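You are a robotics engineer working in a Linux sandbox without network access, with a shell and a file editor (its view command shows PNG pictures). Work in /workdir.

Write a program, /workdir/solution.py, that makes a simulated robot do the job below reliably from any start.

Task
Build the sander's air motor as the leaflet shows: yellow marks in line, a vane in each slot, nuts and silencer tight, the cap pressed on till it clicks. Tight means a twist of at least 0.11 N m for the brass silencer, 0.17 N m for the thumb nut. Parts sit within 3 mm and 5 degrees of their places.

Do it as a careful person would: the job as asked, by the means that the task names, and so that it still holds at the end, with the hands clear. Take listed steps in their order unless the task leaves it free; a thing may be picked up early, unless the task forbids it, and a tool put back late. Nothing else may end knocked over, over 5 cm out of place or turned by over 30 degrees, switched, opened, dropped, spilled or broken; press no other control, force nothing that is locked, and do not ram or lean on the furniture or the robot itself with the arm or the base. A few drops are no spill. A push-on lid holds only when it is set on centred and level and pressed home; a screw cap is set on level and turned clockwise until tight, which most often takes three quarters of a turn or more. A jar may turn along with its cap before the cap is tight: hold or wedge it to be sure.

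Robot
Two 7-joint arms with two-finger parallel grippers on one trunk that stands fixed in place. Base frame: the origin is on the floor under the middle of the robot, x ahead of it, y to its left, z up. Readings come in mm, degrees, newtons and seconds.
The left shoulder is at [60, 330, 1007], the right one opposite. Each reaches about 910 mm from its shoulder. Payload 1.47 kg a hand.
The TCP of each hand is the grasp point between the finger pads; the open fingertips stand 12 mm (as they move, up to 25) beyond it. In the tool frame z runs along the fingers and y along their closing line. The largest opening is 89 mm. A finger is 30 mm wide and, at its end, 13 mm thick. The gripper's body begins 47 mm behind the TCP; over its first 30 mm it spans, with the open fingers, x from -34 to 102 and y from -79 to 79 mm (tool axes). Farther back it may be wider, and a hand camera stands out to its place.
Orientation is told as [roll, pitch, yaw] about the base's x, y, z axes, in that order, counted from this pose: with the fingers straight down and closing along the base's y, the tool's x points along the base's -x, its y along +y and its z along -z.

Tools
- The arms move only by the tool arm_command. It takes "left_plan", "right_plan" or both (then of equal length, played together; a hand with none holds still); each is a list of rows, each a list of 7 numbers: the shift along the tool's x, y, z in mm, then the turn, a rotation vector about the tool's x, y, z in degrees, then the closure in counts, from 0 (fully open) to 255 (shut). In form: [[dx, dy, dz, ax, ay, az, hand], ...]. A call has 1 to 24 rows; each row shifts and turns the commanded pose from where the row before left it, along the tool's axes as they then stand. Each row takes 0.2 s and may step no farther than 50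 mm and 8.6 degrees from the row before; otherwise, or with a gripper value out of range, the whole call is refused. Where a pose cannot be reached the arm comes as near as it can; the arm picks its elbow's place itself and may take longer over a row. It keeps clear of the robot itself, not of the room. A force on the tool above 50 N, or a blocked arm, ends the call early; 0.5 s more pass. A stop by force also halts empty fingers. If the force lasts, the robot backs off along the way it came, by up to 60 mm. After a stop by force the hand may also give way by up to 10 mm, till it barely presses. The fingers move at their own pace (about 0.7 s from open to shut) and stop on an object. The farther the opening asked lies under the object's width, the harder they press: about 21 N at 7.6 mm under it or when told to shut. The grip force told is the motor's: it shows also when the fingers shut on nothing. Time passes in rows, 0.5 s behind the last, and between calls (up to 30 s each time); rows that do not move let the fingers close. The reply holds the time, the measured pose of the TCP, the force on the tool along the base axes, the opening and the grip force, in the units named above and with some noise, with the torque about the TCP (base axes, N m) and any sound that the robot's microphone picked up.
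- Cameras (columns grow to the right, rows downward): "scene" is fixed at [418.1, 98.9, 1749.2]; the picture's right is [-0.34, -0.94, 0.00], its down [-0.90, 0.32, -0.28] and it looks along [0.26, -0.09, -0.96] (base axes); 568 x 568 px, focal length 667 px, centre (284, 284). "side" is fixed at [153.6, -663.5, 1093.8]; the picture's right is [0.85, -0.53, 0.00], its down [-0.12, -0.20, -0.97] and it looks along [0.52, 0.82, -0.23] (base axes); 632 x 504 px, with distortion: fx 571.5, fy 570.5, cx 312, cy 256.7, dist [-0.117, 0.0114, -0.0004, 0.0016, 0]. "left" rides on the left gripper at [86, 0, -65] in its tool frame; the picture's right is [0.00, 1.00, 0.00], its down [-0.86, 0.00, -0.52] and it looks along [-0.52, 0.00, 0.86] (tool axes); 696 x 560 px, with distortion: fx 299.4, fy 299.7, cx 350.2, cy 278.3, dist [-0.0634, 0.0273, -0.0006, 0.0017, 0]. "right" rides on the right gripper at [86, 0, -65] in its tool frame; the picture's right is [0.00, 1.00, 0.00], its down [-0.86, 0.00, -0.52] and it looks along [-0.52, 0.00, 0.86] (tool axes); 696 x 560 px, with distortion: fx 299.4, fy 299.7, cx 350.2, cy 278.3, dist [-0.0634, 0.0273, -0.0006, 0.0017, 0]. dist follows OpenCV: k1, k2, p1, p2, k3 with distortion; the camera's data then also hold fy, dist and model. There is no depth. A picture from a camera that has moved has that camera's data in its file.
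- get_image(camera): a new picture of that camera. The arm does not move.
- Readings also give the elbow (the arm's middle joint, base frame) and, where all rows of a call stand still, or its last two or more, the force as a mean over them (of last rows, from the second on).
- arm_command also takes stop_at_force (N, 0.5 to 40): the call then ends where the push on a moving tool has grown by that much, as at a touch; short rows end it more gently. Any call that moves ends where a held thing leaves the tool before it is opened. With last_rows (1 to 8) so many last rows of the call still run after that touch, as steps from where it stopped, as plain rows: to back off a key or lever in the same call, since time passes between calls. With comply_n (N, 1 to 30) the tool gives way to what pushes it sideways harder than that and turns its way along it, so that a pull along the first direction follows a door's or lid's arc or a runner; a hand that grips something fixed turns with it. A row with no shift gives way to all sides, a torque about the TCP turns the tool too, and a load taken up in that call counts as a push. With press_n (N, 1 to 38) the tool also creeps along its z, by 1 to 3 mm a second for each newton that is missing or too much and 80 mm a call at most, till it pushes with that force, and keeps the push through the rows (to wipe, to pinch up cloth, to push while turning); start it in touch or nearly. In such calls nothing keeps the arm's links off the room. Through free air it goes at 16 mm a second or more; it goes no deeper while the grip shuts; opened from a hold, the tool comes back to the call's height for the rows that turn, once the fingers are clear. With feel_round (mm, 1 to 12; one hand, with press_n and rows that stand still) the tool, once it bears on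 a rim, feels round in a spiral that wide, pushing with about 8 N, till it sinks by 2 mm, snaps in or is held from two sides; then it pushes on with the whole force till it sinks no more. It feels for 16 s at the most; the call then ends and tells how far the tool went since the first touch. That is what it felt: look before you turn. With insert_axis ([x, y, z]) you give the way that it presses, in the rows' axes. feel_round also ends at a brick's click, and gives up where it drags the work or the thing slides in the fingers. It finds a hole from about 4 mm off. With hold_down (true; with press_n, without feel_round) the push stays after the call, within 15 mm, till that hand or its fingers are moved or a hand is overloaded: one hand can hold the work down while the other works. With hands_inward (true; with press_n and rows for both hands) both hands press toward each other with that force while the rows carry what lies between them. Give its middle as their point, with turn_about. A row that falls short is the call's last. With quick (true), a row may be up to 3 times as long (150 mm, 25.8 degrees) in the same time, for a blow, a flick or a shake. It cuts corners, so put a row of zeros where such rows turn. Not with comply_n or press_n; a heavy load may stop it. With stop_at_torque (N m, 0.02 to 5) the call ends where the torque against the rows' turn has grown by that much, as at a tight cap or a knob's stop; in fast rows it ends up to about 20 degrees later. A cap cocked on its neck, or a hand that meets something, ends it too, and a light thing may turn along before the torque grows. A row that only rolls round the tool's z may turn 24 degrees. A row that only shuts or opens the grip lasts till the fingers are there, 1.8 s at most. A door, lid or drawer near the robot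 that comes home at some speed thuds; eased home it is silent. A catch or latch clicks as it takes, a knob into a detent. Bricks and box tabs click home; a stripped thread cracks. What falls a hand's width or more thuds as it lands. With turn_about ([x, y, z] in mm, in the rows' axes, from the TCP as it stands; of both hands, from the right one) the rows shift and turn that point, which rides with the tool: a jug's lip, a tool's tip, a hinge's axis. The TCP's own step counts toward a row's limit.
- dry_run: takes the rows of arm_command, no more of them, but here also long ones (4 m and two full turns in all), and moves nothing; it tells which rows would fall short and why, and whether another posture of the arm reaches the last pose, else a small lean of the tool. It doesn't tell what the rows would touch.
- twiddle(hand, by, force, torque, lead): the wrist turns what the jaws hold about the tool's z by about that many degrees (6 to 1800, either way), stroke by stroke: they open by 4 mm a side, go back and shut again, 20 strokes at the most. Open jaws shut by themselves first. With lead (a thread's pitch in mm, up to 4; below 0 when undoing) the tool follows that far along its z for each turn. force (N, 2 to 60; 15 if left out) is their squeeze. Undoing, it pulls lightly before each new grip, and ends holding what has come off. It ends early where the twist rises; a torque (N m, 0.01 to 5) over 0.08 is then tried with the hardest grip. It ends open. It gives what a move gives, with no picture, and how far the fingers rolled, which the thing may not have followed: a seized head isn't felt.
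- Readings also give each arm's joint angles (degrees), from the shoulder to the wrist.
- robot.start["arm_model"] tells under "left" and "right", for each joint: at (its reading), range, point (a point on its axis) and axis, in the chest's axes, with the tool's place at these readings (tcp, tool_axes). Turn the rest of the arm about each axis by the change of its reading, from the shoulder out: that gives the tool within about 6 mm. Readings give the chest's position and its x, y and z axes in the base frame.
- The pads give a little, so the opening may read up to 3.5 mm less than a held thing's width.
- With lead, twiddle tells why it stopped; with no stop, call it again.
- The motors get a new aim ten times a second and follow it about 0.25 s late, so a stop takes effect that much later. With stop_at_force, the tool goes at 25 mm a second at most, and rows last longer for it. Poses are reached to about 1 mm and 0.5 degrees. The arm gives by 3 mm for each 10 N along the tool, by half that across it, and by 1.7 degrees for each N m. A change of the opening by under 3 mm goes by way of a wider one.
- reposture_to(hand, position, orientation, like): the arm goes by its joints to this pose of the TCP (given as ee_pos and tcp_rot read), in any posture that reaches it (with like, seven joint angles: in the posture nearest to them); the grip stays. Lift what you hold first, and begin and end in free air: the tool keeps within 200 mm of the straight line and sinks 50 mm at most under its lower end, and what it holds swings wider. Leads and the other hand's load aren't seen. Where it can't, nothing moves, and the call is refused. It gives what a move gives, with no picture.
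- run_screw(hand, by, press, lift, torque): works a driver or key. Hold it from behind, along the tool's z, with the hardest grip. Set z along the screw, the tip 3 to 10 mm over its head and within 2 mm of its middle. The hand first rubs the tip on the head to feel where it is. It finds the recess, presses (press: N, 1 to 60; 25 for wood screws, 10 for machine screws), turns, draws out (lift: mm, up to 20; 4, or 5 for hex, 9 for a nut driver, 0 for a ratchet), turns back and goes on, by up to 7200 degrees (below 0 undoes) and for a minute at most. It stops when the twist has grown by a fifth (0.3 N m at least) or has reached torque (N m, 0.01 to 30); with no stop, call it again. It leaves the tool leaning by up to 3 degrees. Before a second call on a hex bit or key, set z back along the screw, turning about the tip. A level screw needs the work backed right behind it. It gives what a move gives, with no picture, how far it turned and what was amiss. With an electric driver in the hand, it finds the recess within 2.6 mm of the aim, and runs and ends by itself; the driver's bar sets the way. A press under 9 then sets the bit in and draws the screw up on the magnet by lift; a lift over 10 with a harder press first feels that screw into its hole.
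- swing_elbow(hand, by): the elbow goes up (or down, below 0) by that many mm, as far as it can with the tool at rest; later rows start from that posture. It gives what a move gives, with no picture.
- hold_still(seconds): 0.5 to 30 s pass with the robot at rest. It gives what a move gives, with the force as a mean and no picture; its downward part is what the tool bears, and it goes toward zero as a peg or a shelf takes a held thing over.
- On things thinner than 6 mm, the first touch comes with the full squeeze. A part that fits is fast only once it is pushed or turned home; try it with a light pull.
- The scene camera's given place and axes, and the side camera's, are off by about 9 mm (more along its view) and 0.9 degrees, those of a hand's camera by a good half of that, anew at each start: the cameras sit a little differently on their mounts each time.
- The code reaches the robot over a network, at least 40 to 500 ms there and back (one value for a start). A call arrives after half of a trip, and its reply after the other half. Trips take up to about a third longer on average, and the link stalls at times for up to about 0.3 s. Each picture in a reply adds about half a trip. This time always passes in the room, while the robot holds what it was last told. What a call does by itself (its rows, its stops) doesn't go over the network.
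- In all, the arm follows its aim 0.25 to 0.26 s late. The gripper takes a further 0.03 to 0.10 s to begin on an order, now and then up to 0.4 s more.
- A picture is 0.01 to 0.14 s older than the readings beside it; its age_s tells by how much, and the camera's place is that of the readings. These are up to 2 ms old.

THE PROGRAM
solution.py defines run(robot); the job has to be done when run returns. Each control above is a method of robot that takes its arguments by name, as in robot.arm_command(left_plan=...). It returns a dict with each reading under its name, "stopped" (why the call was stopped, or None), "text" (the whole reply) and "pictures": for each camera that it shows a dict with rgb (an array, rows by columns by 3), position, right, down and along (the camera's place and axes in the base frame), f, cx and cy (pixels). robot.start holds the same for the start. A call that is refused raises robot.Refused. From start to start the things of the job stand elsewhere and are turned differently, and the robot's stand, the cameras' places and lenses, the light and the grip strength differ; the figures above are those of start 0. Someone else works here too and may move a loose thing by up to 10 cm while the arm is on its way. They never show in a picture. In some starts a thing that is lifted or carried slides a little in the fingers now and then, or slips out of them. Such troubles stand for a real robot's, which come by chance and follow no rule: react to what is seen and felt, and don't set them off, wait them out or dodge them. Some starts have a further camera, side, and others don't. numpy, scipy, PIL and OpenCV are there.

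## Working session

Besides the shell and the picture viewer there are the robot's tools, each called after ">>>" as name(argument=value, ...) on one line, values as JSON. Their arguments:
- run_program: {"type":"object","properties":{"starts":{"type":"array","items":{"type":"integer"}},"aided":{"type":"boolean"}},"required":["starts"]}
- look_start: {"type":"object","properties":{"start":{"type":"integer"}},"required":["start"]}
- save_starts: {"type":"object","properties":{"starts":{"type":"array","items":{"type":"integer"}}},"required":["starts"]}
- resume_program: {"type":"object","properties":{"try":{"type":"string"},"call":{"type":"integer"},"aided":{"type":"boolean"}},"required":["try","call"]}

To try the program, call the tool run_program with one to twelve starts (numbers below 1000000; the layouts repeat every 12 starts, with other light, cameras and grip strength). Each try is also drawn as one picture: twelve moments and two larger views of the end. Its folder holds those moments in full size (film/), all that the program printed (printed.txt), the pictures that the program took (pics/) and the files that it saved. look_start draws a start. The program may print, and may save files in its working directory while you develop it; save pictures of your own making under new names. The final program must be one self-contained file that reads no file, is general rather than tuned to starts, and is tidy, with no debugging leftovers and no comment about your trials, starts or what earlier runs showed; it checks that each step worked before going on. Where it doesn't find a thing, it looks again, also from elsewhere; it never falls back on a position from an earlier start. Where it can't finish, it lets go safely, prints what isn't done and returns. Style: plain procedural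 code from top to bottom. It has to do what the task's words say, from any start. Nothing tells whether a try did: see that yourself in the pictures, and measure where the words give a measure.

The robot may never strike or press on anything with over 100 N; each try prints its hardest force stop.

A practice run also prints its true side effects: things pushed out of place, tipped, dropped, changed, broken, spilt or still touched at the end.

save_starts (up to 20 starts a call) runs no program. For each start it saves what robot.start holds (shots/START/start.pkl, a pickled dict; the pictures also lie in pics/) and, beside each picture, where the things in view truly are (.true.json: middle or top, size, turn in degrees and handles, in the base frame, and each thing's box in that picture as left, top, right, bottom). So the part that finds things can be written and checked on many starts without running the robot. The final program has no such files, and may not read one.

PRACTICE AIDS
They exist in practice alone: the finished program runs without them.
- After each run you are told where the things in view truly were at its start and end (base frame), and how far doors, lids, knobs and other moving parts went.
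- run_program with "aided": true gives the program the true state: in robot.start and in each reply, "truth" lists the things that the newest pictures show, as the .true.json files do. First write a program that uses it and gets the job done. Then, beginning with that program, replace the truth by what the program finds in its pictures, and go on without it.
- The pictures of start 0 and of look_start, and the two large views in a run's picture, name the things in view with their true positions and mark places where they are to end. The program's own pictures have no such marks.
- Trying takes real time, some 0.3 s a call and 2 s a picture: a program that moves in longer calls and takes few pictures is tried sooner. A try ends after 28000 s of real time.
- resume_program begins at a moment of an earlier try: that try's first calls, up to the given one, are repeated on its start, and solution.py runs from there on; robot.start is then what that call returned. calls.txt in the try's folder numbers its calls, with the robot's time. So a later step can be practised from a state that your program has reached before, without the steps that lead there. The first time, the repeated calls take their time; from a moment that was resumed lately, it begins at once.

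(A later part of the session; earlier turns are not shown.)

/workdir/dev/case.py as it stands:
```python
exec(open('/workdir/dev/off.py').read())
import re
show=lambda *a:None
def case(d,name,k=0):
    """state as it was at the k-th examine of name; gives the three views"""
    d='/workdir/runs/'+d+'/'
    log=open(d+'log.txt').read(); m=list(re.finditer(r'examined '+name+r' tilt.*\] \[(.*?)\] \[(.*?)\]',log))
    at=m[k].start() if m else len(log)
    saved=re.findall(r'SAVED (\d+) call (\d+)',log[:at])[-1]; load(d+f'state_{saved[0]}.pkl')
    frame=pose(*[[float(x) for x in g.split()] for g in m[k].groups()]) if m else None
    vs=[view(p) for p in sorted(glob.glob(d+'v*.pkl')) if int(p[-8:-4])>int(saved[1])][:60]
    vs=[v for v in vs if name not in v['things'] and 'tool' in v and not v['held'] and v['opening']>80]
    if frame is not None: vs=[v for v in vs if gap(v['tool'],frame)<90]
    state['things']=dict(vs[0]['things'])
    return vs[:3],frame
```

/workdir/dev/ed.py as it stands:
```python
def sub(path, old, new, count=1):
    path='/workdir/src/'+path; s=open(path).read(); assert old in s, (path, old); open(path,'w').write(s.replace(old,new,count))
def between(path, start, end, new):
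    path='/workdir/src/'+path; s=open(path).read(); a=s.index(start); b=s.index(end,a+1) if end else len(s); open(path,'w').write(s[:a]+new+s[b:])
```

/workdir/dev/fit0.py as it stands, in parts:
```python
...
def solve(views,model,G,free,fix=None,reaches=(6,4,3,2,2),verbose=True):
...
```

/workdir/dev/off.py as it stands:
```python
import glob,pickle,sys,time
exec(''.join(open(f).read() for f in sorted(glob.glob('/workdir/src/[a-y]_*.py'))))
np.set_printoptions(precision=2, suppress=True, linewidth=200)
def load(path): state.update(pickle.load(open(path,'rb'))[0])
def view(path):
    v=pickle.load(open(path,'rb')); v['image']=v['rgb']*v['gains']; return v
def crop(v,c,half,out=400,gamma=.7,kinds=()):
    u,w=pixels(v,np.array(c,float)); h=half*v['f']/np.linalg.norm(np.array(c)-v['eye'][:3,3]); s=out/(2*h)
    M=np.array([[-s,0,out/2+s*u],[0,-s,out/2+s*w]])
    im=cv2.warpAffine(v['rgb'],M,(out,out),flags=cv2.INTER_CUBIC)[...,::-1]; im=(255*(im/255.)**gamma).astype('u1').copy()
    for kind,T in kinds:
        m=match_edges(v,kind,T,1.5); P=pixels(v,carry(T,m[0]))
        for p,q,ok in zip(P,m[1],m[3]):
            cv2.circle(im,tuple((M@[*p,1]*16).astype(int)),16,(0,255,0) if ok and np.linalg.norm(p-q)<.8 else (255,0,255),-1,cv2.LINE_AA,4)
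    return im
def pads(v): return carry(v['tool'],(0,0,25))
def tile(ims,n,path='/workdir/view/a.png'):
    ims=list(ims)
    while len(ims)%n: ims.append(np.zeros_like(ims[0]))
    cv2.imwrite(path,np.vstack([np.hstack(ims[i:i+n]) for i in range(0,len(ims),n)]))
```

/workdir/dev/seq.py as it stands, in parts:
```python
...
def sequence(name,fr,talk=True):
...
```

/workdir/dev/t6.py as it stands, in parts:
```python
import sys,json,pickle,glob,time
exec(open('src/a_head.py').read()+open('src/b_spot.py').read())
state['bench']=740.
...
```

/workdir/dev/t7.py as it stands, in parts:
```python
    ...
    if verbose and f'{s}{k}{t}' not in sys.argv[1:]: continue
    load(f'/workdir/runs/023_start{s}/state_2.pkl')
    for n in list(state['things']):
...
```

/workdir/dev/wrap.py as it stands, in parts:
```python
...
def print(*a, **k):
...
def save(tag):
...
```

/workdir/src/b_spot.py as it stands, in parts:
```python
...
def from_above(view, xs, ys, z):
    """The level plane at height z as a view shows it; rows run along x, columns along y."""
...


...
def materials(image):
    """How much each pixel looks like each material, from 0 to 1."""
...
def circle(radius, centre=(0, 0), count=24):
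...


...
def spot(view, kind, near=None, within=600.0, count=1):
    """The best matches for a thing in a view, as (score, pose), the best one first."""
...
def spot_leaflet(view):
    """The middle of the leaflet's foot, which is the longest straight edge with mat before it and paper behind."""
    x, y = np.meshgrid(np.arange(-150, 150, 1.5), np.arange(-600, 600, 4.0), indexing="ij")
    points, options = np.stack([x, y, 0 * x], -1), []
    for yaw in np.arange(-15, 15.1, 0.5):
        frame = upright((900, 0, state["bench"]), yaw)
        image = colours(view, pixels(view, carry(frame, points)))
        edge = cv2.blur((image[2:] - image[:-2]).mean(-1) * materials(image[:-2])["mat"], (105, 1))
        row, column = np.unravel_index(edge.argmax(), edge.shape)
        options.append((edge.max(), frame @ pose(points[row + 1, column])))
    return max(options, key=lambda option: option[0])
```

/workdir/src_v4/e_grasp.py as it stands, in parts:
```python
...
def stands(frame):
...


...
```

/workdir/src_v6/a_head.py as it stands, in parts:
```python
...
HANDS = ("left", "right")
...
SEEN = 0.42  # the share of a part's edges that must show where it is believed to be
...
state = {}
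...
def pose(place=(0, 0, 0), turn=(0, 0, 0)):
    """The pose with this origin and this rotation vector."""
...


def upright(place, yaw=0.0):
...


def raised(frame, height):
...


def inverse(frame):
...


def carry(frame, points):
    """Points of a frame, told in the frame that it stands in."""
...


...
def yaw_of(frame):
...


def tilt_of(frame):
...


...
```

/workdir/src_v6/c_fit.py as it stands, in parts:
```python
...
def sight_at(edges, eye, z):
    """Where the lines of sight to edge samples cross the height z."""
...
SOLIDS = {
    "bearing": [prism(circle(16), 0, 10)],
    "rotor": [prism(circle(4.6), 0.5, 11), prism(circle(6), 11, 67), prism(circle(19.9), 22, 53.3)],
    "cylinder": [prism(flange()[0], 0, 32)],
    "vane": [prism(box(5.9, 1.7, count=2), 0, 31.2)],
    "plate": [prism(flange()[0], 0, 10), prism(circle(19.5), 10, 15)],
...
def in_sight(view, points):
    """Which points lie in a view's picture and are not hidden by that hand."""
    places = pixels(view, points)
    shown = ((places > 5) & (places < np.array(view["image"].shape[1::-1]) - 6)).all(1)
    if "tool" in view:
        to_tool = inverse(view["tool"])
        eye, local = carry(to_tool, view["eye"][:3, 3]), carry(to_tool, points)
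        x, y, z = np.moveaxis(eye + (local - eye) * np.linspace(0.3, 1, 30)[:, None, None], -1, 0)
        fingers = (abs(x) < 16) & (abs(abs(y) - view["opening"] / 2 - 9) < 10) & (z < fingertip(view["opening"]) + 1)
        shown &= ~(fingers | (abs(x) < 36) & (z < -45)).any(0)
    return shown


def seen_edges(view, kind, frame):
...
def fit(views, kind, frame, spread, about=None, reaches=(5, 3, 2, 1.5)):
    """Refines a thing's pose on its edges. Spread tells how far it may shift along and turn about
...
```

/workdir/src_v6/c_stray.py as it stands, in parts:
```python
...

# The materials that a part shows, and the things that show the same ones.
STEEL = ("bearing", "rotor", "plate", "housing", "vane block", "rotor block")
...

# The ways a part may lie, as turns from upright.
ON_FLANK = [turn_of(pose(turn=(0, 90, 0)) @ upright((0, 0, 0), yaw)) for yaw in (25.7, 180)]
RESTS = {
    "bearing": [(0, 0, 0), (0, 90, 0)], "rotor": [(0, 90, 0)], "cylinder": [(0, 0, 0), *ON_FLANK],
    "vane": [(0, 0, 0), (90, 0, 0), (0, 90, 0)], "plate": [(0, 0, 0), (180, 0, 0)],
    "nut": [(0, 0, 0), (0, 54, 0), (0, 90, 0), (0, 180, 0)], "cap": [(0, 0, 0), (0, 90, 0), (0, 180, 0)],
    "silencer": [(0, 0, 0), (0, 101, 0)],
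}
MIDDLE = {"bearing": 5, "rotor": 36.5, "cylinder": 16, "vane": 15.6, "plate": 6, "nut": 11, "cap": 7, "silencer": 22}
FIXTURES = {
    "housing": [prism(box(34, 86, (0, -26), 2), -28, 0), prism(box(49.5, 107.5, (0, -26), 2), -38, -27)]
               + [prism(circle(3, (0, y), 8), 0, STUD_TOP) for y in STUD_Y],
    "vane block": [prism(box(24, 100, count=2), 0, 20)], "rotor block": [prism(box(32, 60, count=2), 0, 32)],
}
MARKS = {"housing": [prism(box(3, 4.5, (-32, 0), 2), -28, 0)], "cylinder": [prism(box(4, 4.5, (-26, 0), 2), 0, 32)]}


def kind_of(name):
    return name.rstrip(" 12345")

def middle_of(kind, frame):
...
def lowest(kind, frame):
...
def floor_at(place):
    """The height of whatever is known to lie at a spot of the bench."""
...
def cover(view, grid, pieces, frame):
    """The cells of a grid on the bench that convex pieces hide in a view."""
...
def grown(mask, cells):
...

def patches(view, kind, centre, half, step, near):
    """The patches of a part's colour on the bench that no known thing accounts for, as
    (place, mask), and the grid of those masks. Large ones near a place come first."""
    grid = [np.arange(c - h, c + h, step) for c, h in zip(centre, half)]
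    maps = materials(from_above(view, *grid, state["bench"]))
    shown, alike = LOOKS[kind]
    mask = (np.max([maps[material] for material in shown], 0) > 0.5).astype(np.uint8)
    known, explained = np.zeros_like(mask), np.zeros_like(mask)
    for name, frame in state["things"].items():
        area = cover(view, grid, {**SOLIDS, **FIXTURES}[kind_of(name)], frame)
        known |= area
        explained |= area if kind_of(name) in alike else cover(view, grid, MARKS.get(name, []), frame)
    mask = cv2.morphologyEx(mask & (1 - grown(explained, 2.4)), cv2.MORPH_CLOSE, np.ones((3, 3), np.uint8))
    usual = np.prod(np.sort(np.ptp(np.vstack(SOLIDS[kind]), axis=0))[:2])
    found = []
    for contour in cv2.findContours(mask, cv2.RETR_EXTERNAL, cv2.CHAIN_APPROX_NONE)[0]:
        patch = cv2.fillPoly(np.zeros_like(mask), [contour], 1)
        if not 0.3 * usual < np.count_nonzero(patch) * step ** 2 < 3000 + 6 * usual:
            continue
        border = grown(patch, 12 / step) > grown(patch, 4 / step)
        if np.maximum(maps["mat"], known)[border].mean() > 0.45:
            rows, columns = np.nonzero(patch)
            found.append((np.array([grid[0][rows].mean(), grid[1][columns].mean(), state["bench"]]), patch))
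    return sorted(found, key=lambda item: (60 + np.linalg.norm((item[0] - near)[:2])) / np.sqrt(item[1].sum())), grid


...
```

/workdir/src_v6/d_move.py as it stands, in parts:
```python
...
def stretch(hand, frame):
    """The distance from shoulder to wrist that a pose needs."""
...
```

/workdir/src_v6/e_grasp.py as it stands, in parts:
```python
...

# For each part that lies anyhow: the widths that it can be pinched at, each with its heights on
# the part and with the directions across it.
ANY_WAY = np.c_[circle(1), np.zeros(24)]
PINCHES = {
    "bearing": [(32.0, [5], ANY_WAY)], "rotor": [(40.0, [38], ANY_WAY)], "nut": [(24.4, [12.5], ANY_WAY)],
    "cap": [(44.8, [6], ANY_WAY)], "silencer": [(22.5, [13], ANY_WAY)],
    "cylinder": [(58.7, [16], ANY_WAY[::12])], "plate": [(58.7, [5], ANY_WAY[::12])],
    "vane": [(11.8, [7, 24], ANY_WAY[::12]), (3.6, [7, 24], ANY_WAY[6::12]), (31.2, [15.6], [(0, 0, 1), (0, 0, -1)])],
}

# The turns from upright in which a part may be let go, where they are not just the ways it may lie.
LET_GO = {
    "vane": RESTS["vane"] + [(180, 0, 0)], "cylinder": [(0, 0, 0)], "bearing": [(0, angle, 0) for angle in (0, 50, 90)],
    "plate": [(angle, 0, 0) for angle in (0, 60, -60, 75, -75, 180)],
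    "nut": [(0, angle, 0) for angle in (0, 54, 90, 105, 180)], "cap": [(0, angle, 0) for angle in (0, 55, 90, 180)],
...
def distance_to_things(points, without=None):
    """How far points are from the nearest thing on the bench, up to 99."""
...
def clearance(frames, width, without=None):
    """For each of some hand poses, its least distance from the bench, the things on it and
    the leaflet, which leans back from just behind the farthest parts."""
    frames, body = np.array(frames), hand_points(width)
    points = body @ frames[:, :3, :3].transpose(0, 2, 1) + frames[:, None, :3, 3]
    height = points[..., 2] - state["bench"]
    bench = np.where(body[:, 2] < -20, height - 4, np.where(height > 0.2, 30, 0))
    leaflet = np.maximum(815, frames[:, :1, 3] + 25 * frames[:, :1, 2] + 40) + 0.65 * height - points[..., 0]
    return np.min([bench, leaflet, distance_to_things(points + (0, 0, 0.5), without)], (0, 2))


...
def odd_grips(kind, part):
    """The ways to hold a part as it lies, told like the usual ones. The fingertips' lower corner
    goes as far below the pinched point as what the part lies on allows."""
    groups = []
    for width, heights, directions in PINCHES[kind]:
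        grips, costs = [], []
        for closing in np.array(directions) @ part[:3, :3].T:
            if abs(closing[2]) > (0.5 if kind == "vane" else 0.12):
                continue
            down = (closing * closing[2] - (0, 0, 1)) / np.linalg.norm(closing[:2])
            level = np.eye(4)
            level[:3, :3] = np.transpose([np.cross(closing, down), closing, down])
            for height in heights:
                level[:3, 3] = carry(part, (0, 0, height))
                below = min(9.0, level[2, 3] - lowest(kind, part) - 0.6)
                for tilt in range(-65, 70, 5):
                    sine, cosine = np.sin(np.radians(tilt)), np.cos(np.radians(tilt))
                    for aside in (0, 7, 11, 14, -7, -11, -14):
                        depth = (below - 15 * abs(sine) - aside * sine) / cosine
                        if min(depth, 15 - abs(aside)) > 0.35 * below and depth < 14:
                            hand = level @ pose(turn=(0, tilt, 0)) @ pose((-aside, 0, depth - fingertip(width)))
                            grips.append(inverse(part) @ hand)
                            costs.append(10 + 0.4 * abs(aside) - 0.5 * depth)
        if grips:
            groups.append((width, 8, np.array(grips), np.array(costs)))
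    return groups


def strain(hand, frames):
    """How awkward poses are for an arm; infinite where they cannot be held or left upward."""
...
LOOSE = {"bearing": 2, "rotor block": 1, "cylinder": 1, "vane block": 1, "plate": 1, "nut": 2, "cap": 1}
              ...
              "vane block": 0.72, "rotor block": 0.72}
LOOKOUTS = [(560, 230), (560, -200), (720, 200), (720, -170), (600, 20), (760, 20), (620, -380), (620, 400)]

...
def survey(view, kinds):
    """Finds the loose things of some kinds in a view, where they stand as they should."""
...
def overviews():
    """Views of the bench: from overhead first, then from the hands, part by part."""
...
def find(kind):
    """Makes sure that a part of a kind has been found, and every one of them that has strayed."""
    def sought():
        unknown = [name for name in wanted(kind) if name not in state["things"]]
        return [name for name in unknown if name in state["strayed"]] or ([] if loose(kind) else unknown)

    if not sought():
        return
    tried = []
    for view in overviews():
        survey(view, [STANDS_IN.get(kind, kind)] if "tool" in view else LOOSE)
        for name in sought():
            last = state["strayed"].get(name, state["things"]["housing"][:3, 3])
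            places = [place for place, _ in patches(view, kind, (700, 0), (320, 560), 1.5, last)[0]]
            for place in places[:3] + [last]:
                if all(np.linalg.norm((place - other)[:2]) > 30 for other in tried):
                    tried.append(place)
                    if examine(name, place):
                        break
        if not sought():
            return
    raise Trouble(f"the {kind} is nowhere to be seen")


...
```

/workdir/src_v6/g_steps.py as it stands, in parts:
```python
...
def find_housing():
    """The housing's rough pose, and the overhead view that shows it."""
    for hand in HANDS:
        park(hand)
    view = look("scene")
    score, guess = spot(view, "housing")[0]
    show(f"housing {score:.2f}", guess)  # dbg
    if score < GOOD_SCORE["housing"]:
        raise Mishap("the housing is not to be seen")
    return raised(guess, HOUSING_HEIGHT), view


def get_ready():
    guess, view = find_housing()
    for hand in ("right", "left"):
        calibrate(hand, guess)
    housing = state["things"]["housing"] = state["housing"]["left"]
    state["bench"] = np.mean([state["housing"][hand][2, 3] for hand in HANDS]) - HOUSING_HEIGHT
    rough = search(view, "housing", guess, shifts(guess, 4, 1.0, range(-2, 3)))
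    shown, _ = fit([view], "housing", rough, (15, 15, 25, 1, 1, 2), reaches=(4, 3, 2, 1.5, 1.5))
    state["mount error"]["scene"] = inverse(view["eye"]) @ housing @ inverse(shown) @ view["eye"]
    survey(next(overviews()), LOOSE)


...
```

View /workdir/view/a.png

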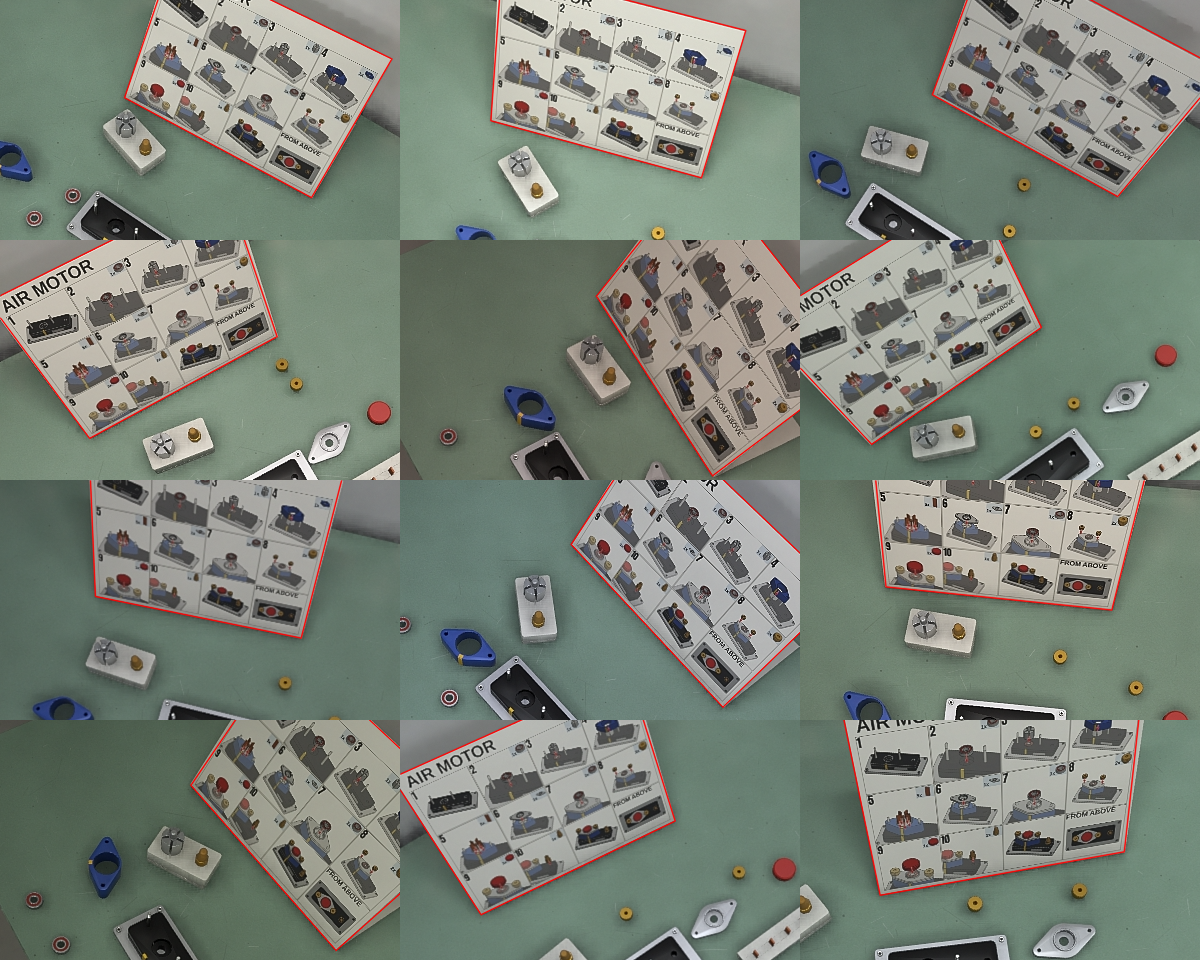

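```bash
cd /workdir && export OMP_NUM_THREADS=1; cat > dev/ed1.py <<'E'
exec(open('/workdir/dev/ed.py').read())
between('c_stray.py','# The materials that a part shows','# The ways a part may lie','''# The materials that each part shows, and the things that show each material.
LOOKS = {"bearing": ("reddish", "steel"), "rotor": ("steel",), "plate": ("steel",), "cylinder": ("blue",),
         "vane": ("brown",), "cap": ("red",), "nut": ("brass",), "silencer": ("brass",)}
SHOWN_BY = {
    "steel": ("bearing", "rotor", "plate", "housing", "vane block", "rotor block"), "blue": (),
    "reddish": ("bearing", "cap", "vane"), "red": ("bearing", "vane"),
    "brown": ("vane", "silencer", "cap", "bearing"), "brass": ("nut", "silencer", "vane"),
}

''')
sub('c_stray.py','''0, 32)]}


def kind_of''','''0, 32)]}
LEAFLET = [np.array([(x, y, z) for x, half, z in ((-2, 212, 0), (56, 212, 90), (400, 420, 0)) for y in (half, -half)])]


def kind_of''')
between('c_stray.py','def patches(',None,'''def patches(view, kind, grid, near):
    """The patches of a part's colour on the bench that no known thing accounts for, as (place, mask),
    large ones near a place first; and the mask of the cells where that colour tells nothing."""
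    step = grid[0][1] - grid[0][0]
    maps = materials(from_above(view, *grid, state["bench"]))
    known = printed = cover(view, grid, LEAFLET, state["leaflet"])
    areas = []
    for name, frame in state["things"].items():
        areas.append((kind_of(name), cover(view, grid, {**SOLIDS, **FIXTURES}[kind_of(name)], frame)))
        known, printed = known | areas[-1][1], printed | cover(view, grid, MARKS.get(name, []), frame)
    mask = np.zeros_like(known)
    for material in LOOKS[kind]:
        blind = grown(np.max([printed] + [area for shown, area in areas if shown in SHOWN_BY[material]], 0), 2.4)
        mask |= (maps[material] > 0.5) & (blind == 0)
    mask = cv2.morphologyEx(mask, cv2.MORPH_CLOSE, np.ones((3, 3), np.uint8))
    usual = np.prod(np.sort(np.ptp(np.vstack(SOLIDS[kind]), axis=0))[:2])
    found = []
    for contour in cv2.findContours(mask, cv2.RETR_EXTERNAL, cv2.CHAIN_APPROX_NONE)[0]:
        if not 0.2 * usual < cv2.contourArea(contour) * step ** 2 < 3000 + 6 * usual:
            continue
        patch = cv2.fillPoly(np.zeros_like(mask), [contour], 1)
        border = grown(patch, 12 / step) > grown(patch, 4 / step)
        if np.maximum(maps["mat"], known)[border].mean() > 0.45:
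            rows, columns = np.nonzero(patch)
            found.append((np.array([grid[0][rows].mean(), grid[1][columns].mean(), state["bench"]]), patch))
    return sorted(found, key=lambda item: (60 + np.linalg.norm((item[0] - near)[:2])) / np.sqrt(item[1].sum())), blind


def best_cover(sightings, kind, lying, place):
    """The place near a given one, and the yaw, at which a part that lies in some way best covers its patches."""
    options, cells = [], 30
    weights = [np.pad(2.0 * patch + (blind > patch) - 1, cells).astype(np.float32) for _, _, patch, blind in sightings]
    for yaw in range(0, 360, 10):
        scores = 0
        for (view, grid, _, _), weight in zip(sightings, weights):
            shape = cover(view, grid, SOLIDS[kind], upright(place, yaw) @ lying)
            scores = scores + cv2.matchTemplate(weight, shape.astype(np.float32), cv2.TM_CCORR)
        shift = np.argwhere(scores >= scores.max() - 0.02 * abs(scores.max())).mean(0) - cells
        options.append((scores.max(), np.r_[place[:2] + 0.6 * shift, place[2]], yaw))
    return max(options, key=lambda option: option[0])[1:]


def make_out(views, kind, near):
    """The pose of a part that lies anyhow near a place, from views of it; None where they show none."""
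    grid = [np.arange(c - 110, c + 110, 0.7) for c in near[:2]]
    matrix, vector = np.diag([0, 0, 0.005]), np.array([0, 0, 0.005 * state["bench"]])
    sightings, clear_views = [], []
    for view in views:
        found, blind = patches(view, kind, grid, near)
        clear_views.append(dict(view, blind=(grid, blind)) if LOOKS[kind] == ("steel",) else view)
        if found:
            ray = found[0][0] - view["eye"][:3, 3]
            across = np.eye(3) - np.outer(ray, ray) / (ray @ ray)
            matrix, vector = matrix + across, vector + across @ found[0][0]
            sightings.append((view, grid, found[0][1], blind))
    if not sightings:
        return None

    def overlap(frame):
        masks = [(cover(view, grid, SOLIDS[kind], frame), patch, blind) for view, grid, patch, blind in sightings]
        return np.mean([(shape & patch).sum() / ((shape > blind) | patch).sum() for shape, patch, blind in masks])

    centre, fits = np.linalg.solve(matrix, vector), []
    for rest in RESTS[kind]:
        lying = pose(turn=rest) @ pose((0, 0, -MIDDLE[kind]))
        starts = [(centre[2], (5, 5, 5, 5, 5, 8), 0.75)]
        starts += [(floor - lowest(kind, lying), (5, 5, 0.1, 0.1, 0.1, 8), 1) for floor in {floor_at(centre), state["bench"]}]
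        for z, spread, trust in starts:
            place = np.r_[np.linalg.solve(matrix[:2, :2], vector[:2] - matrix[:2, 2] * z), z]
            place, best = best_cover(sightings, kind, lying, place)
            for yaw in (best, best + 180):
                frame, found = fit(clear_views, "fallen " + kind, upright(place, yaw) @ lying, spread, pose(place),
                                   (8, 5, 3, 2, 1.5))
                doubtful = lowest(kind, frame) < state["bench"] - 1.2 or found.sum() < 30
                score = trust * (found.sum() - 0.4 * len(found)) * overlap(frame)
                fits.append((score - 999 * doubtful, found.mean() * (not doubtful), frame))
                print(f"    {kind} {rest} {trust} score {fits[-1][0]:.0f} iou {overlap(frame):.2f} share {found.mean():.2f} of {len(found)} tilt {tilt_of(frame):.0f} low {lowest(kind, frame):.1f}")  # dbg
    _, share, frame = max(fits, key=lambda item: item[0])
    if stands(frame) and abs(frame[2, 3] - floor_at(frame[:3, 3])) < 3:
        frame = upright((*frame[:2, 3], floor_at(frame[:3, 3])), yaw_of(frame))
    return frame if share > SEEN else None
''')
sub('c_fit.py','''    """Which points lie in a view's picture and are not hidden by that hand."""''','''    """Which points lie in a view's picture, neither behind that hand nor where the view is blind."""''')
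sub('c_fit.py','''.any(0)
    return shown
''','''.any(0)
    if "blind" in view:
        (xs, ys), blind = view["blind"]
        x, y = sight_at(points, view["eye"][:3, 3], state["bench"]).T
        shown &= blind[np.searchsorted(xs[:-1], x), np.searchsorted(ys[:-1], y)] == 0
    return shown
''')
sub('e_grasp.py','''            places = [place for place, _ in patches(view, kind, (700, 0), (320, 560), 1.5, last)[0]]''','''            places = [place for place, _ in patches(view, kind, WHOLE_BENCH, last)[0]]''')
sub('e_grasp.py','''LOOKOUTS = ''','''WHOLE_BENCH = (np.arange(380, 1020, 1.5), np.arange(-560, 640, 1.5))
LOOKOUTS = ''')
sub('e_grasp.py','''    """For each of some hand poses, its least distance from the bench, the things on it and
    the leaflet, which leans back from just behind the farthest parts."""''','''    """For each of some hand poses, its least distance from the bench, the things on it and the leaflet."""''')
sub('e_grasp.py','''    leaflet = np.maximum(815, frames[:, :1, 3] + 25 * frames[:, :1, 2] + 40) + 0.65 * height - points[..., 0]
''','''    x, y, _ = np.moveaxis(carry(inverse(state["leaflet"]), points), -1, 0)
    leaflet = np.maximum(0.84 * (0.65 * height - x), abs(y) - 212) - np.where(body[:, 2] < -20, 12, 2)
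''')
sub('b_spot.py','''    return max(options, key=lambda option: option[0])
''','''    return max(options, key=lambda option: option[0])[1]
''')
sub('g_steps.py','''    score, guess = spot(view, "housing")[0]
''','''    state["leaflet"] = spot_leaflet(view)
    score, guess = spot(view, "housing")[0]
''')
sub('g_steps.py','''    survey(next(overviews()), LOOSE)
''','''    view = next(overviews())
    state["leaflet"] = spot_leaflet(view)
    survey(view, LOOSE)
''')
# pinches
between('e_grasp.py','# For each part that lies anyhow','# The turns from upright in which','''# For each part that lies anyhow: the widths that it can be pinched at, each with its heights on
# the part, with the directions across it and with how far the fingertips may go past its axis.
ANY_WAY, ENDWAYS = np.c_[circle(1), np.zeros(24)], [(0, 0, 1), (0, 0, -1)]
PINCHES = {
    "bearing": [(32.0, [5], ANY_WAY, 99), (10.0, [5], ENDWAYS, -2)],
    "rotor": [(40.0, [38], ANY_WAY, 99), (31.3, [37.6], ENDWAYS, -8)],
    "nut": [(24.4, [12.5], ANY_WAY, 99), (18.0, [9], ENDWAYS, 99)],
    "cap": [(44.8, [6], ANY_WAY, 99), (14.0, [7], ENDWAYS, -2)],
    "silencer": [(22.5, [13], ANY_WAY, 99)],
    "cylinder": [(58.7, [16], ANY_WAY[::12], 99)], "plate": [(58.7, [5], ANY_WAY[::12], 99)],
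    "vane": [(11.8, [7, 24], ANY_WAY[::12], 99), (3.6, [7, 24], ANY_WAY[6::12], 99), (31.2, [15.6], ENDWAYS, 99)],
}

''')
sub('e_grasp.py','for width, heights, directions in PINCHES','for width, heights, directions, deepest in PINCHES')
sub('e_grasp.py','''                        depth = (below - 15 * abs(sine) - aside * sine) / cosine
                        if min(depth, 15 - abs(aside)) > 0.35 * below and depth < 14:''','''                        depth = min(deepest, (below - 15 * abs(sine) - aside * sine) / cosine)
                        if min(deepest, 0.35 * below) <= depth < 14 and 15 - abs(aside) > 0.35 * below:''')
E
python3 dev/ed1.py
cat >> dev/off.py <<'E'
_load=load
def load(path):
    import os
    _load(path)
    if 'leaflet' not in pickle.load(open(path,'rb'))[0]:
        d=os.path.dirname(path)
        if not os.path.exists(d+'/leaflet.npy'):
            np.save(d+'/leaflet.npy',spot_leaflet([v for v in map(view,sorted(glob.glob(d+'/v*.pkl'))[:14]) if 'tool' not in v][-1]))
        state['leaflet']=np.load(d+'/leaflet.npy')
E
cat > dev/ds.py <<'E'
# dataset of look_round triples with the true part near them
exec(open('/workdir/dev/off.py').read())
out=[]
for d in sorted(glob.glob('/workdir/runs/02[4-9]_*')):
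    if 'examined' not in open(d+'/log.txt').read() and 'nowhere' not in open(d+'/log.txt').read(): continue
    fs=sorted(glob.glob(d+'/v*.pkl')); meta=[]
    for f in fs[13:]:
        v=pickle.load(open(f,'rb'))
        ok='tool' in v and v['opening']>85 and not v['held'] and v.get('truth') and 'things' in v
        if ok:
            T=v['tool']; p=T[:3,3]+T[:3,2]*(740-T[2,3])/T[2,2]; ok=T[2,3]<915
        meta.append((f,p if ok else None,v if ok else None))
    k=0
    while k+2<len(meta):
        g=meta[k:k+3]
        if all(m[1] is not None for m in g) and max(np.linalg.norm(m[1]-g[0][1]) for m in g)<50:
            near=np.mean([m[1] for m in g],0); v=g[1][2]
            known=[(kind_of(n),carry(T,(0,0,dict(bearing=5,rotor=34,cylinder=16,vane=15.7,plate=7.5,nut=9,cap=7,silencer=21)[kind_of(n)]))) for n,T in v['things'].items() if kind_of(n) in SOLIDS]
            for t in v['truth']:
                kind=t['name'].split()[-1]
                if kind in SOLIDS and np.linalg.norm((t['centre']-near)[:2])<60 and not any(kk==kind and np.linalg.norm(c-t['centre'])<8 for kk,c in known):
                    out.append((d,[m[0] for m in g],kind,near,np.array(t['centre']),t['tilt']))
            k+=3
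        else: k+=1
pickle.dump(out,open('/workdir/dev/ds.pkl','wb'))
import collections; print(len(out),collections.Counter(o[2] for o in out))
E
python3 dev/ds.py
```

```text
Traceback (most recent call last):
  File "/workdir/dev/ds.py", line 5, in <module>
    if 'examined' not in open(d+'/log.txt').read() and 'nowhere' not in open(d+'/log.txt').read(): continue
                         ~~~~^^^^^^^^^^^^^^
FileNotFoundError: [Errno 2] No such file or directory: '/workdir/runs/025_start4/log.txt'
```

```bash
cd /workdir && export OMP_NUM_THREADS=1; sed -i "s#    if 'examined' not in open#    import os\n    if not os.path.exists(d+'/log.txt') or not os.path.exists(d+'/state_1.pkl'): continue\n    if 'examined' not in open#" dev/ds.py; python3 dev/ds.py
cat > dev/ev.py <<'E'
# ev.py new|old : make_out on the dataset
exec(open('/workdir/dev/off.py').read())
if sys.argv[1]=='old': exec(''.join(open(f).read() for f in sorted(glob.glob('/workdir/src_v6/[a-y]_*.py'))))
_p=print; print=lambda *a,**k:None
res=[]
for i,(d,fs,kind,near,c,tilt) in enumerate(pickle.load(open('/workdir/dev/ds.pkl','rb'))):
    load(d+'/state_1.pkl'); vs=[view(f) for f in fs]; state['things']=dict(vs[0]['things']); t=time.time()
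    T=make_out(vs,kind,near)
    if T is None: res.append((i,kind,None,None,time.time()-t)); continue
    mid=carry(T,(0,0,dict(bearing=5,rotor=34,cylinder=16,vane=15.7,plate=7.5,nut=9,cap=7,silencer=21)[kind]))
    dt=abs(tilt_of(T)-tilt)
    if kind in ('vane','bearing','cylinder'): dt=min(dt,abs(180-tilt_of(T)-tilt))
    res.append((i,kind,np.linalg.norm(mid-c),dt,time.time()-t))
pickle.dump(res,open(f'/tmp/ev_{sys.argv[1]}.pkl','wb'))
_p(sys.argv[1],'n',len(res),'good',sum(r[2] is not None and r[2]<3 and r[3]<10 for r in res),'none',[r[:2] for r in res if r[2] is None],'bad',[(r[0],r[1],round(r[2],1),round(r[3])) for r in res if r[2] is not None and not(r[2]<3 and r[3]<10)],'time',round(np.mean([r[4] for r in res]),1))
E
(python3 dev/ev.py old > /tmp/ev_old.txt 2>&1 &) ; timeout 570 python3 dev/ev.py new; cat /tmp/ev_old.txt
```

```text
134 Counter({'vane': 35, 'nut': 35, 'plate': 25, 'silencer': 14, 'rotor': 10, 'cap': 7, 'bearing': 5, 'cylinder': 3})
old n 134 good 119 none [(105, 'vane')] bad [(110, 'vane', np.float64(11.5), 0), (111, 'vane', np.float64(11.5), 0), (112, 'vane', np.float64(11.5), 0), (113, 'vane', np.float64(11.5), 0), (114, 'vane', np.float64(11.5), 0), (115, 'vane', np.float64(11.5), 0), (116, 'vane', np.float64(11.5), 0), (121, 'vane', np.float64(11.6), 0), (122, 'vane', np.float64(11.6), 0), (123, 'vane', np.float64(11.6), 0), (124, 'vane', np.float64(11.6), 0), (125, 'vane', np.float64(11.6), 0), (126, 'vane', np.float64(11.6), 0), (127, 'vane', np.float64(11.6), 0)] time 1.9
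```

```bash
cd /workdir && export OMP_NUM_THREADS=1; cat > dev/ed1.py <<'E'
exec(open('/workdir/dev/ed.py').read())
sub('c_stray.py','''            scores = scores + cv2.matchTemplate(weight, shape.astype(np.float32), cv2.TM_CCORR)
''','''            left, top, wide, high = np.maximum(cv2.boundingRect(shape), (0, 0, 1, 1))
            scores = scores + cv2.matchTemplate(weight[top:top + high + 2 * cells, left:left + wide + 2 * cells],
                                                shape[top:top + high, left:left + wide].astype(np.float32), cv2.TM_CCORR)
''')
E
python3 dev/ed1.py; (python3 dev/ev.py new > /tmp/ev_new.txt 2>&1 &)
cat > dev/r3.py <<'E'
exec(open('/workdir/dev/off.py').read())
d='/workdir/runs/031_start117'
load(d+'/state_2.pkl')
for f in sorted(glob.glob(d+'/v*.pkl')):
    v=view(f)
    if int(f[-8:-4])>60 and 'tool' not in v:
        state['things']=dict(v['things']); print(f[-8:],[(p.round(),m.sum()) for p,m in patches(v,'rotor',WHOLE_BENCH,np.array([870,170,740.]))[0]])
vs=[view(f'{d}/v{n:04d}.pkl') for n in (65,67,69)]
state['things']=dict(vs[0]['things']); t=time.time()
T=make_out(vs,'rotor',np.array([905,110,740.])); print(middle_of('rotor',T),T[:3,2],time.time()-t)
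pickle.dump((T,state['things']),open('/tmp/r117.pkl','wb'))
tile([crop(v,(916,100,760),60,out=400,kinds=[('fallen rotor',T)]) for v in vs],3)
E
python3 dev/r3.py
```

```text
0063.pkl [(array([922., 103., 740.]), np.uint64(710))]
0125.pkl [(array([922., 103., 740.]), np.uint64(712))]
    rotor (0, 90, 0) 0.75 score 20 iou 0.69 share 0.77 of 101 tilt 91 low 738.7
    rotor (0, 90, 0) 0.75 score 32 iou 0.71 share 0.84 of 135 tilt 90 low 738.9
    rotor (0, 90, 0) 1 score 32 iou 0.71 share 0.74 of 134 tilt 90 low 739.9
    rotor (0, 90, 0) 1 score 20 iou 0.69 share 0.70 of 99 tilt 90 low 739.9
[918.31 102.52 759.77] [0.66 0.75 0.  ] 1.3297412395477295
```

View /workdir/view/a.png

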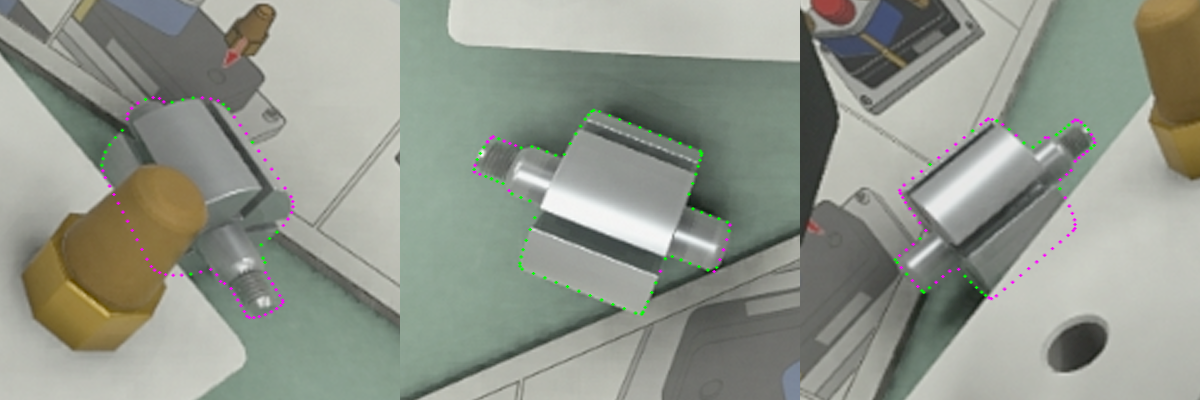

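```bash
cd /workdir && export OMP_NUM_THREADS=1; cat > dev/r5.py <<'E'
__name__='x'
exec(open('/workdir/dev/seq.py').read())
load('/workdir/runs/031_start117/state_2.pkl'); T,th=pickle.load(open('/tmp/r117.pkl','rb')); state['things']=dict(th)
state['things']['rotor']=T
for w,g,grips,costs in odd_grips('rotor',T):
    F=T@grips; st=strain('left',F); ok=st<np.inf
    print(w,len(grips),'reach ok',ok.sum(),'min stretch',stretch('left',F).min().round(),'clear',clearance(F[ok],w+8,'rotor').round(1) if ok.any() else None)
print(sequence('rotor',T))
load('/workdir/runs/031_start114/state_2.pkl'); T=pose((888.23,128.33,759.62),(-64.9,72,64.9)); print(sequence('rotor',T))
E
python3 dev/r5.py; cat /tmp/ev_new.txt
```

```text
40.0 150 reach ok 0 min stretch 746.0 clear None
31.3 222 reach ok 0 min stretch 641.0 clear None
   None 0.6
X
   left w 31.3 cost 243 lean 30 -> 30 tilt 90 fall 0.0 at [619. 284. 760.] 0.6
  final left w 40.0 cost 51 lean 60 -> 30 tilt 0 fall 16.8 at [680.  60. 756.]
sF
```

```bash
cd /workdir && export OMP_NUM_THREADS=1; cat > dev/mc2.py <<'E'
# mc2.py kind reps : parts dropped on their way and rolled till they hit something
__name__='x'
exec(open('/workdir/dev/seq.py').read())
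import collections
name=sys.argv[1]; kind=kind_of(name); tally=collections.Counter(); fails=[]
def free(T):
    P=carry(T,np.vstack(SOLIDS[kind])); L=carry(inverse(state['leaflet']),P)
    return min(distance_to_things(P[None]).min(),np.maximum(.65*L[:,2]-L[:,0],abs(L[:,1])-210).min())>0
for s in range(112,124):
    rng=np.random.default_rng(s)
    for rep in range(int(sys.argv[2])):
        load(f'/workdir/runs/031_start{s}/state_2.pkl')
        if kind in ('nut','cap','silencer'):
            for n in list(state['things']):
                if kind_of(n) in ('vane','plate','bearing','rotor','cylinder') and n not in state['taken']: del state['things'][n]
        org=state['things'].pop(name)[:3,3]; H=state['things']['housing'][:3,3]
        while True:
            lying=pose(turn=RESTS[kind][rng.integers(len(RESTS[kind]))])@pose((0,0,-MIDDLE[kind]))
            p=org+(H-org)*rng.uniform(0,.6)+rng.normal(0,40,3)
            T=upright(p,rng.uniform(0,360))@lying; T=raised(T,state['bench']-lowest(kind,T))
            if free(T): break
        way=np.cross(T[:3,2],(0,0,1))*rng.choice([-1,1])
        for _ in range(int(rng.exponential(120 if kind=='rotor' else 15)/2)):
            if not free(pose(2*way)@T): break
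            T=pose(2*way)@T
        m=middle_of(kind,T)
        res='off' if not(480<m[0]<1150 and -555<m[1]<635) else sequence(name,T,False)
        tally[res]+=1
        if res[-1]=='X':
            far=min(np.linalg.norm((m-state['shoulder'][h])[:2]) for h in HANDS)
            fails.append((s,T,dict(state['things']),res)); print(s,res,m[:2].round(),round(far),round(tilt_of(T)),end=' | ')
print('\n',name,dict(tally)); pickle.dump(fails,open(f'/tmp/fails_{kind}.pkl','wb'))
E
timeout 560 python3 dev/mc2.py rotor 6; cat /tmp/ev_new.txt
```

```text
114 X [928. 145.] 888 90 | 114 X [929.  78.] 906 90 | 
 rotor {'sF': 61, 'dsF': 2, 'X': 2, 'F': 3, 'off': 1, 'ddF': 1, 'ddsF': 1, 'dF': 1}
```

```bash
cd /workdir && sed -n '/^== rotor/,/^== cyl/p' runs/031_start114/log.txt | grep -v "^    rotor" | tail -22 | cut -c1-170; grep -n "w 3[0-9]\.\|w 4[0-2]\." runs/031_start114/trace.txt | awk -F: '$1>200 && $1<300' | sed -E 's/^[0-9]+://; s/ J \[[^]]*\]//; s/arm_com //' | cut -c1-150 | head -16; cat /tmp/ev_new.txt
```

```text
  -> [14.7, -25.3, -31.8, 132.3, -14.0, 70.0, -69.6] [0.96 0.21 0.4 ]
  examined rotor tilt 90 middle [619.6  319.41 759.56] [618.88 282.92 759.55] [-68.4  69.8  68.5]
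  grasp rotor left w 40.0 cost 55 lean 60 droop 0.56 roll 70 -> lean 30 droop 0.24 roll 32 tilt 0 at [680.  60. 756.]
  swing elbow [50.4, 46.8, -62.1, 102.5, 47.5, 61.3, 80.4]
  -> [2.9, 26.9, -3.2, 105.4, 2.0, 47.7, 108.6] [-0.09  0.03 -0.27]
  down [-0.39  1.81  0.3 ] [-0.1  0.7  0.3] [-46.0, 57.3, 34.8, 88.7, 28.3, 67.6, -127.4]
rotor: the rotor slipped in the fingers; trying again
  survey bearing 2 [529.25 166.5  739.75] [0. 0. 0.]
  survey rotor block [803.95 136.77 739.75] [ 0.  0. 18.]
  survey cylinder [693.5  215.25 739.75] [  0.    0.  -19.5]
  survey vane block [555.62 -85.62 739.75] [  0.    0.  -13.6]
  survey plate [ 664.88 -145.75  739.75] [ 0.   0.  -3.2]
  survey nut 1 [ 884.   -111.    739.75] [0. 0. 0.]
  survey nut 2 [ 790.5  -135.17  739.75] [0. 0. 0.]
  survey cap [ 718.   -278.    739.75] [0. 0. 0.]
  examined rotor tilt 90 middle [618.07 323.05 759.63] [618.27 286.55 759.62] [-69.5  69.1  69.5]
  grasp rotor left w 40.0 cost 55 lean 60 droop 0.55 roll 70 -> lean 30 droop 0.24 roll 32 tilt 0 at [680.  60. 756.]
  down [ 0.11 -0.04  1.03] [-0.7 -0.4 -0.1] [-54.8, 61.9, 45.9, 91.5, 17.9, 62.6, -121.0]
  lower (0, 0) True F [ 0.  -0.5 -2.8] [0.46 0.18 0.79] [-0.   0.2 -0. ]
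  rotor seated 0.64 [-0.57  0.86 -0.  ] [-0.   0.  31.7]
SAVED 3 call 286 sim 836.2 real 1006
== cylinder
309 878.5 r 14  [535.8, -119.4, 835.1] [0.0, 6.1, 166.5] F [0.0, 1.1, 0.2] T [-0.01, -0.02, 0.0] w 33.9 0.1 
325 902.5 r 9  [563.4, -8.3, 833.5] [0.0, 5.7, 166.3] F [-0.4, -1.1, -0.2] T [0.01, 0.02, -0.02] w 33.9 0.0 
341 927.0 r 8  [553.6, -45.7, 832.4] [-0.2, 6.1, 166.3] F [-0.4, 0.3, -0.9] T [0.02, 0.01, -0.02] w 34.3 0.0 
357 951.8 r 11  [527.6, -157.2, 832.9] [0.1, 6.1, 166.4] F [0.7, 0.6, 0.0] T [-0.01, -0.02, 0.0] w 34.1 0.1 
365 964.7 r 10  [525.9, -158.8, 833.4] [0.1, 6.0, 169.6] F [-0.3, -0.2, -0.3] T [0.01, -0.03, 0.02] w 34.0 0.1 
367 968.5 r 14  [400.3, -472.9, 1000.9] [0.1, 0.0, -120.0] F [-0.6, -0.2, -0.8] T [-0.01, 0.01, -0.02] w 34.0 0.1 
375 994.7 r 24  [626.3, -97.2, 898.4] [-34.3, 36.5, -122.6] F [0.5, 0.9, 0.1] T [0.02, -0.03, -0.04] w 39.6 0.1 
376 997.6 r 10  [627.9, -100.8, 788.8] [-0.4, 59.8, -74.0] F [0.4, 0.9, -0.5] T [0.03, -0.01, -0.02] w 39.6 0.0 
377 1001.9 r 18 {'stop_at_force': 3} [628.5, -101.1, 765.2] [-0.1, 59.8, -73.8] F [-0.9, 0.3, 2.8] T [0.0, -0.09, -0.01] w 39.6 0.1 
378 1003.2 r 1  [628.7, -101.4, 765.5] [0.0, 59.9, -73.6] F [-0.1, -0.6, 2.6] T [0.02, 0.03, -0.01] w 31.1 20.2 
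379 1004.6 r 3  [628.3, -100.8, 793.8] [0.0, 59.9, -73.7] F [0.2, 0.0, 0.6] T [-0.03, -0.01, 0.02] w 31.1 20.7 
380 1010.1 r 24  [624.9, -264.8, 808.7] [0.1, -21.4, -173.3] F [-1.3, -0.7, 0.4] T [0.0, 0.03, -0.01] w 31.1 20.9 
381 1011.1 r 1  [625.0, -263.6, 786.2] [0.1, -21.5, -173.3] F [-0.5, 0.5, 0.3] T [0.01, -0.02, 0.0] w 31.1 20.4 
382 1014.4 r 13 {'stop_at_force': 3} [626.9, -263.3, 768.6] [0.1, -21.5, -173.2] F [0.1, -0.8, 3.0] T [0.03, 0.0, 0.04] w 31.1 20.5 
383 1015.3 r 1  [626.9, -263.3, 768.6] [0.1, -21.5, -173.2] F [-1.4, -0.6, 2.4] T [-0.01, 0.01, -0.03] w 31.1 21.6 
385 1016.7 r 1  [626.6, -263.2, 768.2] [0.1, -21.5, -173.2] F [0.1, 0.8, 0.4] T [-0.04, -0.01, 0.0] w 39.8 0.0 
```

```bash
cd /workdir && awk '$1>=240 && $1<=286' runs/031_start114/trace.txt | sed -E 's/ J \[[^]]*\]//; s/arm_com //' | awk '{for(i=1;i<=NF;i++) if($i=="w" && $(i+1)<50) {print; break}}' | cut -c1-160 | head -14; sleep 120; cat /tmp/ev_new.txt; ps aux | grep ev.py | head -2
```

```text
240 730.5 l 1  [818.0, 284.3, 779.2] [-0.3, 35.0, -119.0] F [-0.3, 0.2, -0.9] T [0.01, -0.01, 0.02] w 39.7 20.9 
241 731.7 l 3  [817.6, 284.3, 808.0] [-0.4, 34.9, -119.1] F [0.4, -0.8, -3.2] T [-0.01, 0.0, 0.02] w 39.7 20.8 
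242 733.0 swing_e l 0 {'hand': 'left', 'by': 250} [818.2, 284.5, 808.4] [-0.3, 34.9, -119.0] F [0.7, -0.1, -2.4] T [-0.01, 0.02, -0.02] w 39.7 20.8 
243 736.9 l 16  [620.2, 314.7, 793.4] [-0.3, 34.9, -90.8] F [0.1, -0.2, -2.6] T [-0.01, 0.01, 0.01] w 39.7 21.0 
244 740.1 l 12 {'stop_at_force': 3} [620.2, 314.9, 779.3] [-0.3, 34.9, -90.9] F [0.2, 0.6, -2.8] T [0.02, 0.01, 0.01] w 39.7 21.0 stopped in row 12 (left hand):
245 741.0 l 1  [620.5, 315.0, 779.5] [-0.3, 34.9, -90.8] F [0.2, -0.2, -2.8] T [-0.03, 0.01, -0.02] w 39.7 21.1 
247 742.4 l 1  [620.1, 314.9, 780.1] [-0.3, 34.9, -90.8] F [-0.2, -0.1, -0.6] T [-0.01, 0.01, -0.01] w 48.4 0.0 
248 743.7 l 3  [619.3, 314.4, 809.8] [-0.3, 34.8, -90.9] F [0.0, 0.0, -0.4] T [0.02, -0.04, 0.0] w 48.4 0.0 
249 749.2 l 24  [400.1, 468.8, 999.4] [-0.3, -0.1, 119.9] F [0.7, -0.1, -0.2] T [0.03, 0.03, -0.02] w 48.4 0.0 
250 750.1 l 1  [400.0, 469.2, 999.5] [-0.3, 0.0, 120.1] F [0.8, 0.4, -0.2] T [0.02, 0.0, 0.01] w 48.4 0.0 
252 754.0 swing_e l 0 {'hand': 'left', 'by': 250} [400.3, 468.9, 999.5] [-0.3, 0.0, 120.1] F [0.7, -0.1, 0.7] T [0.04, -0.02, 0.02] w 48.4 0.1 
260 777.9 l 24  [620.1, 333.5, 898.4] [36.5, 31.1, 143.9] F [0.6, -0.7, 0.3] T [0.02, 0.02, -0.01] w 48.3 0.0 
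261 780.5 l 10  [619.1, 335.5, 800.0] [0.2, 60.0, 88.8] F [0.2, 0.3, 0.3] T [0.0, 0.0, 0.01] w 48.3 0.0 
262 782.6 l 7 {'stop_at_force': 6} [619.5, 336.5, 775.9] [0.3, 60.0, 89.0] F [-0.1, 0.7, 0.3] T [0.04, -0.01, -0.01] w 48.3 0.0 
new n 134 good 119 none [(105, 'vane')] bad [(110, 'vane', np.float64(11.5), 0), (111, 'vane', np.float64(11.5), 0), (112, 'vane', np.float64(11.5), 0), (113, 'vane', np.float64(11.5), 0), (114, 'vane', np.float64(11.5), 0), (115, 'vane', np.float64(11.5), 0), (116, 'vane', np.float64(11.5), 0), (121, 'vane', np.float64(11.6), 0), (122, 'vane', np.float64(11.6), 0), (123, 'vane', np.float64(11.6), 0), (124, 'vane', np.float64(11.6), 0), (125, 'vane', np.float64(11.6), 0), (126, 'vane', np.float64(11.6), 0), (127, 'vane', np.float64(11.6), 0)] time 2.3
agent     4690  0.0  0.0   4320  2660 ?        S    19:27   0:00 grep ev.py
```

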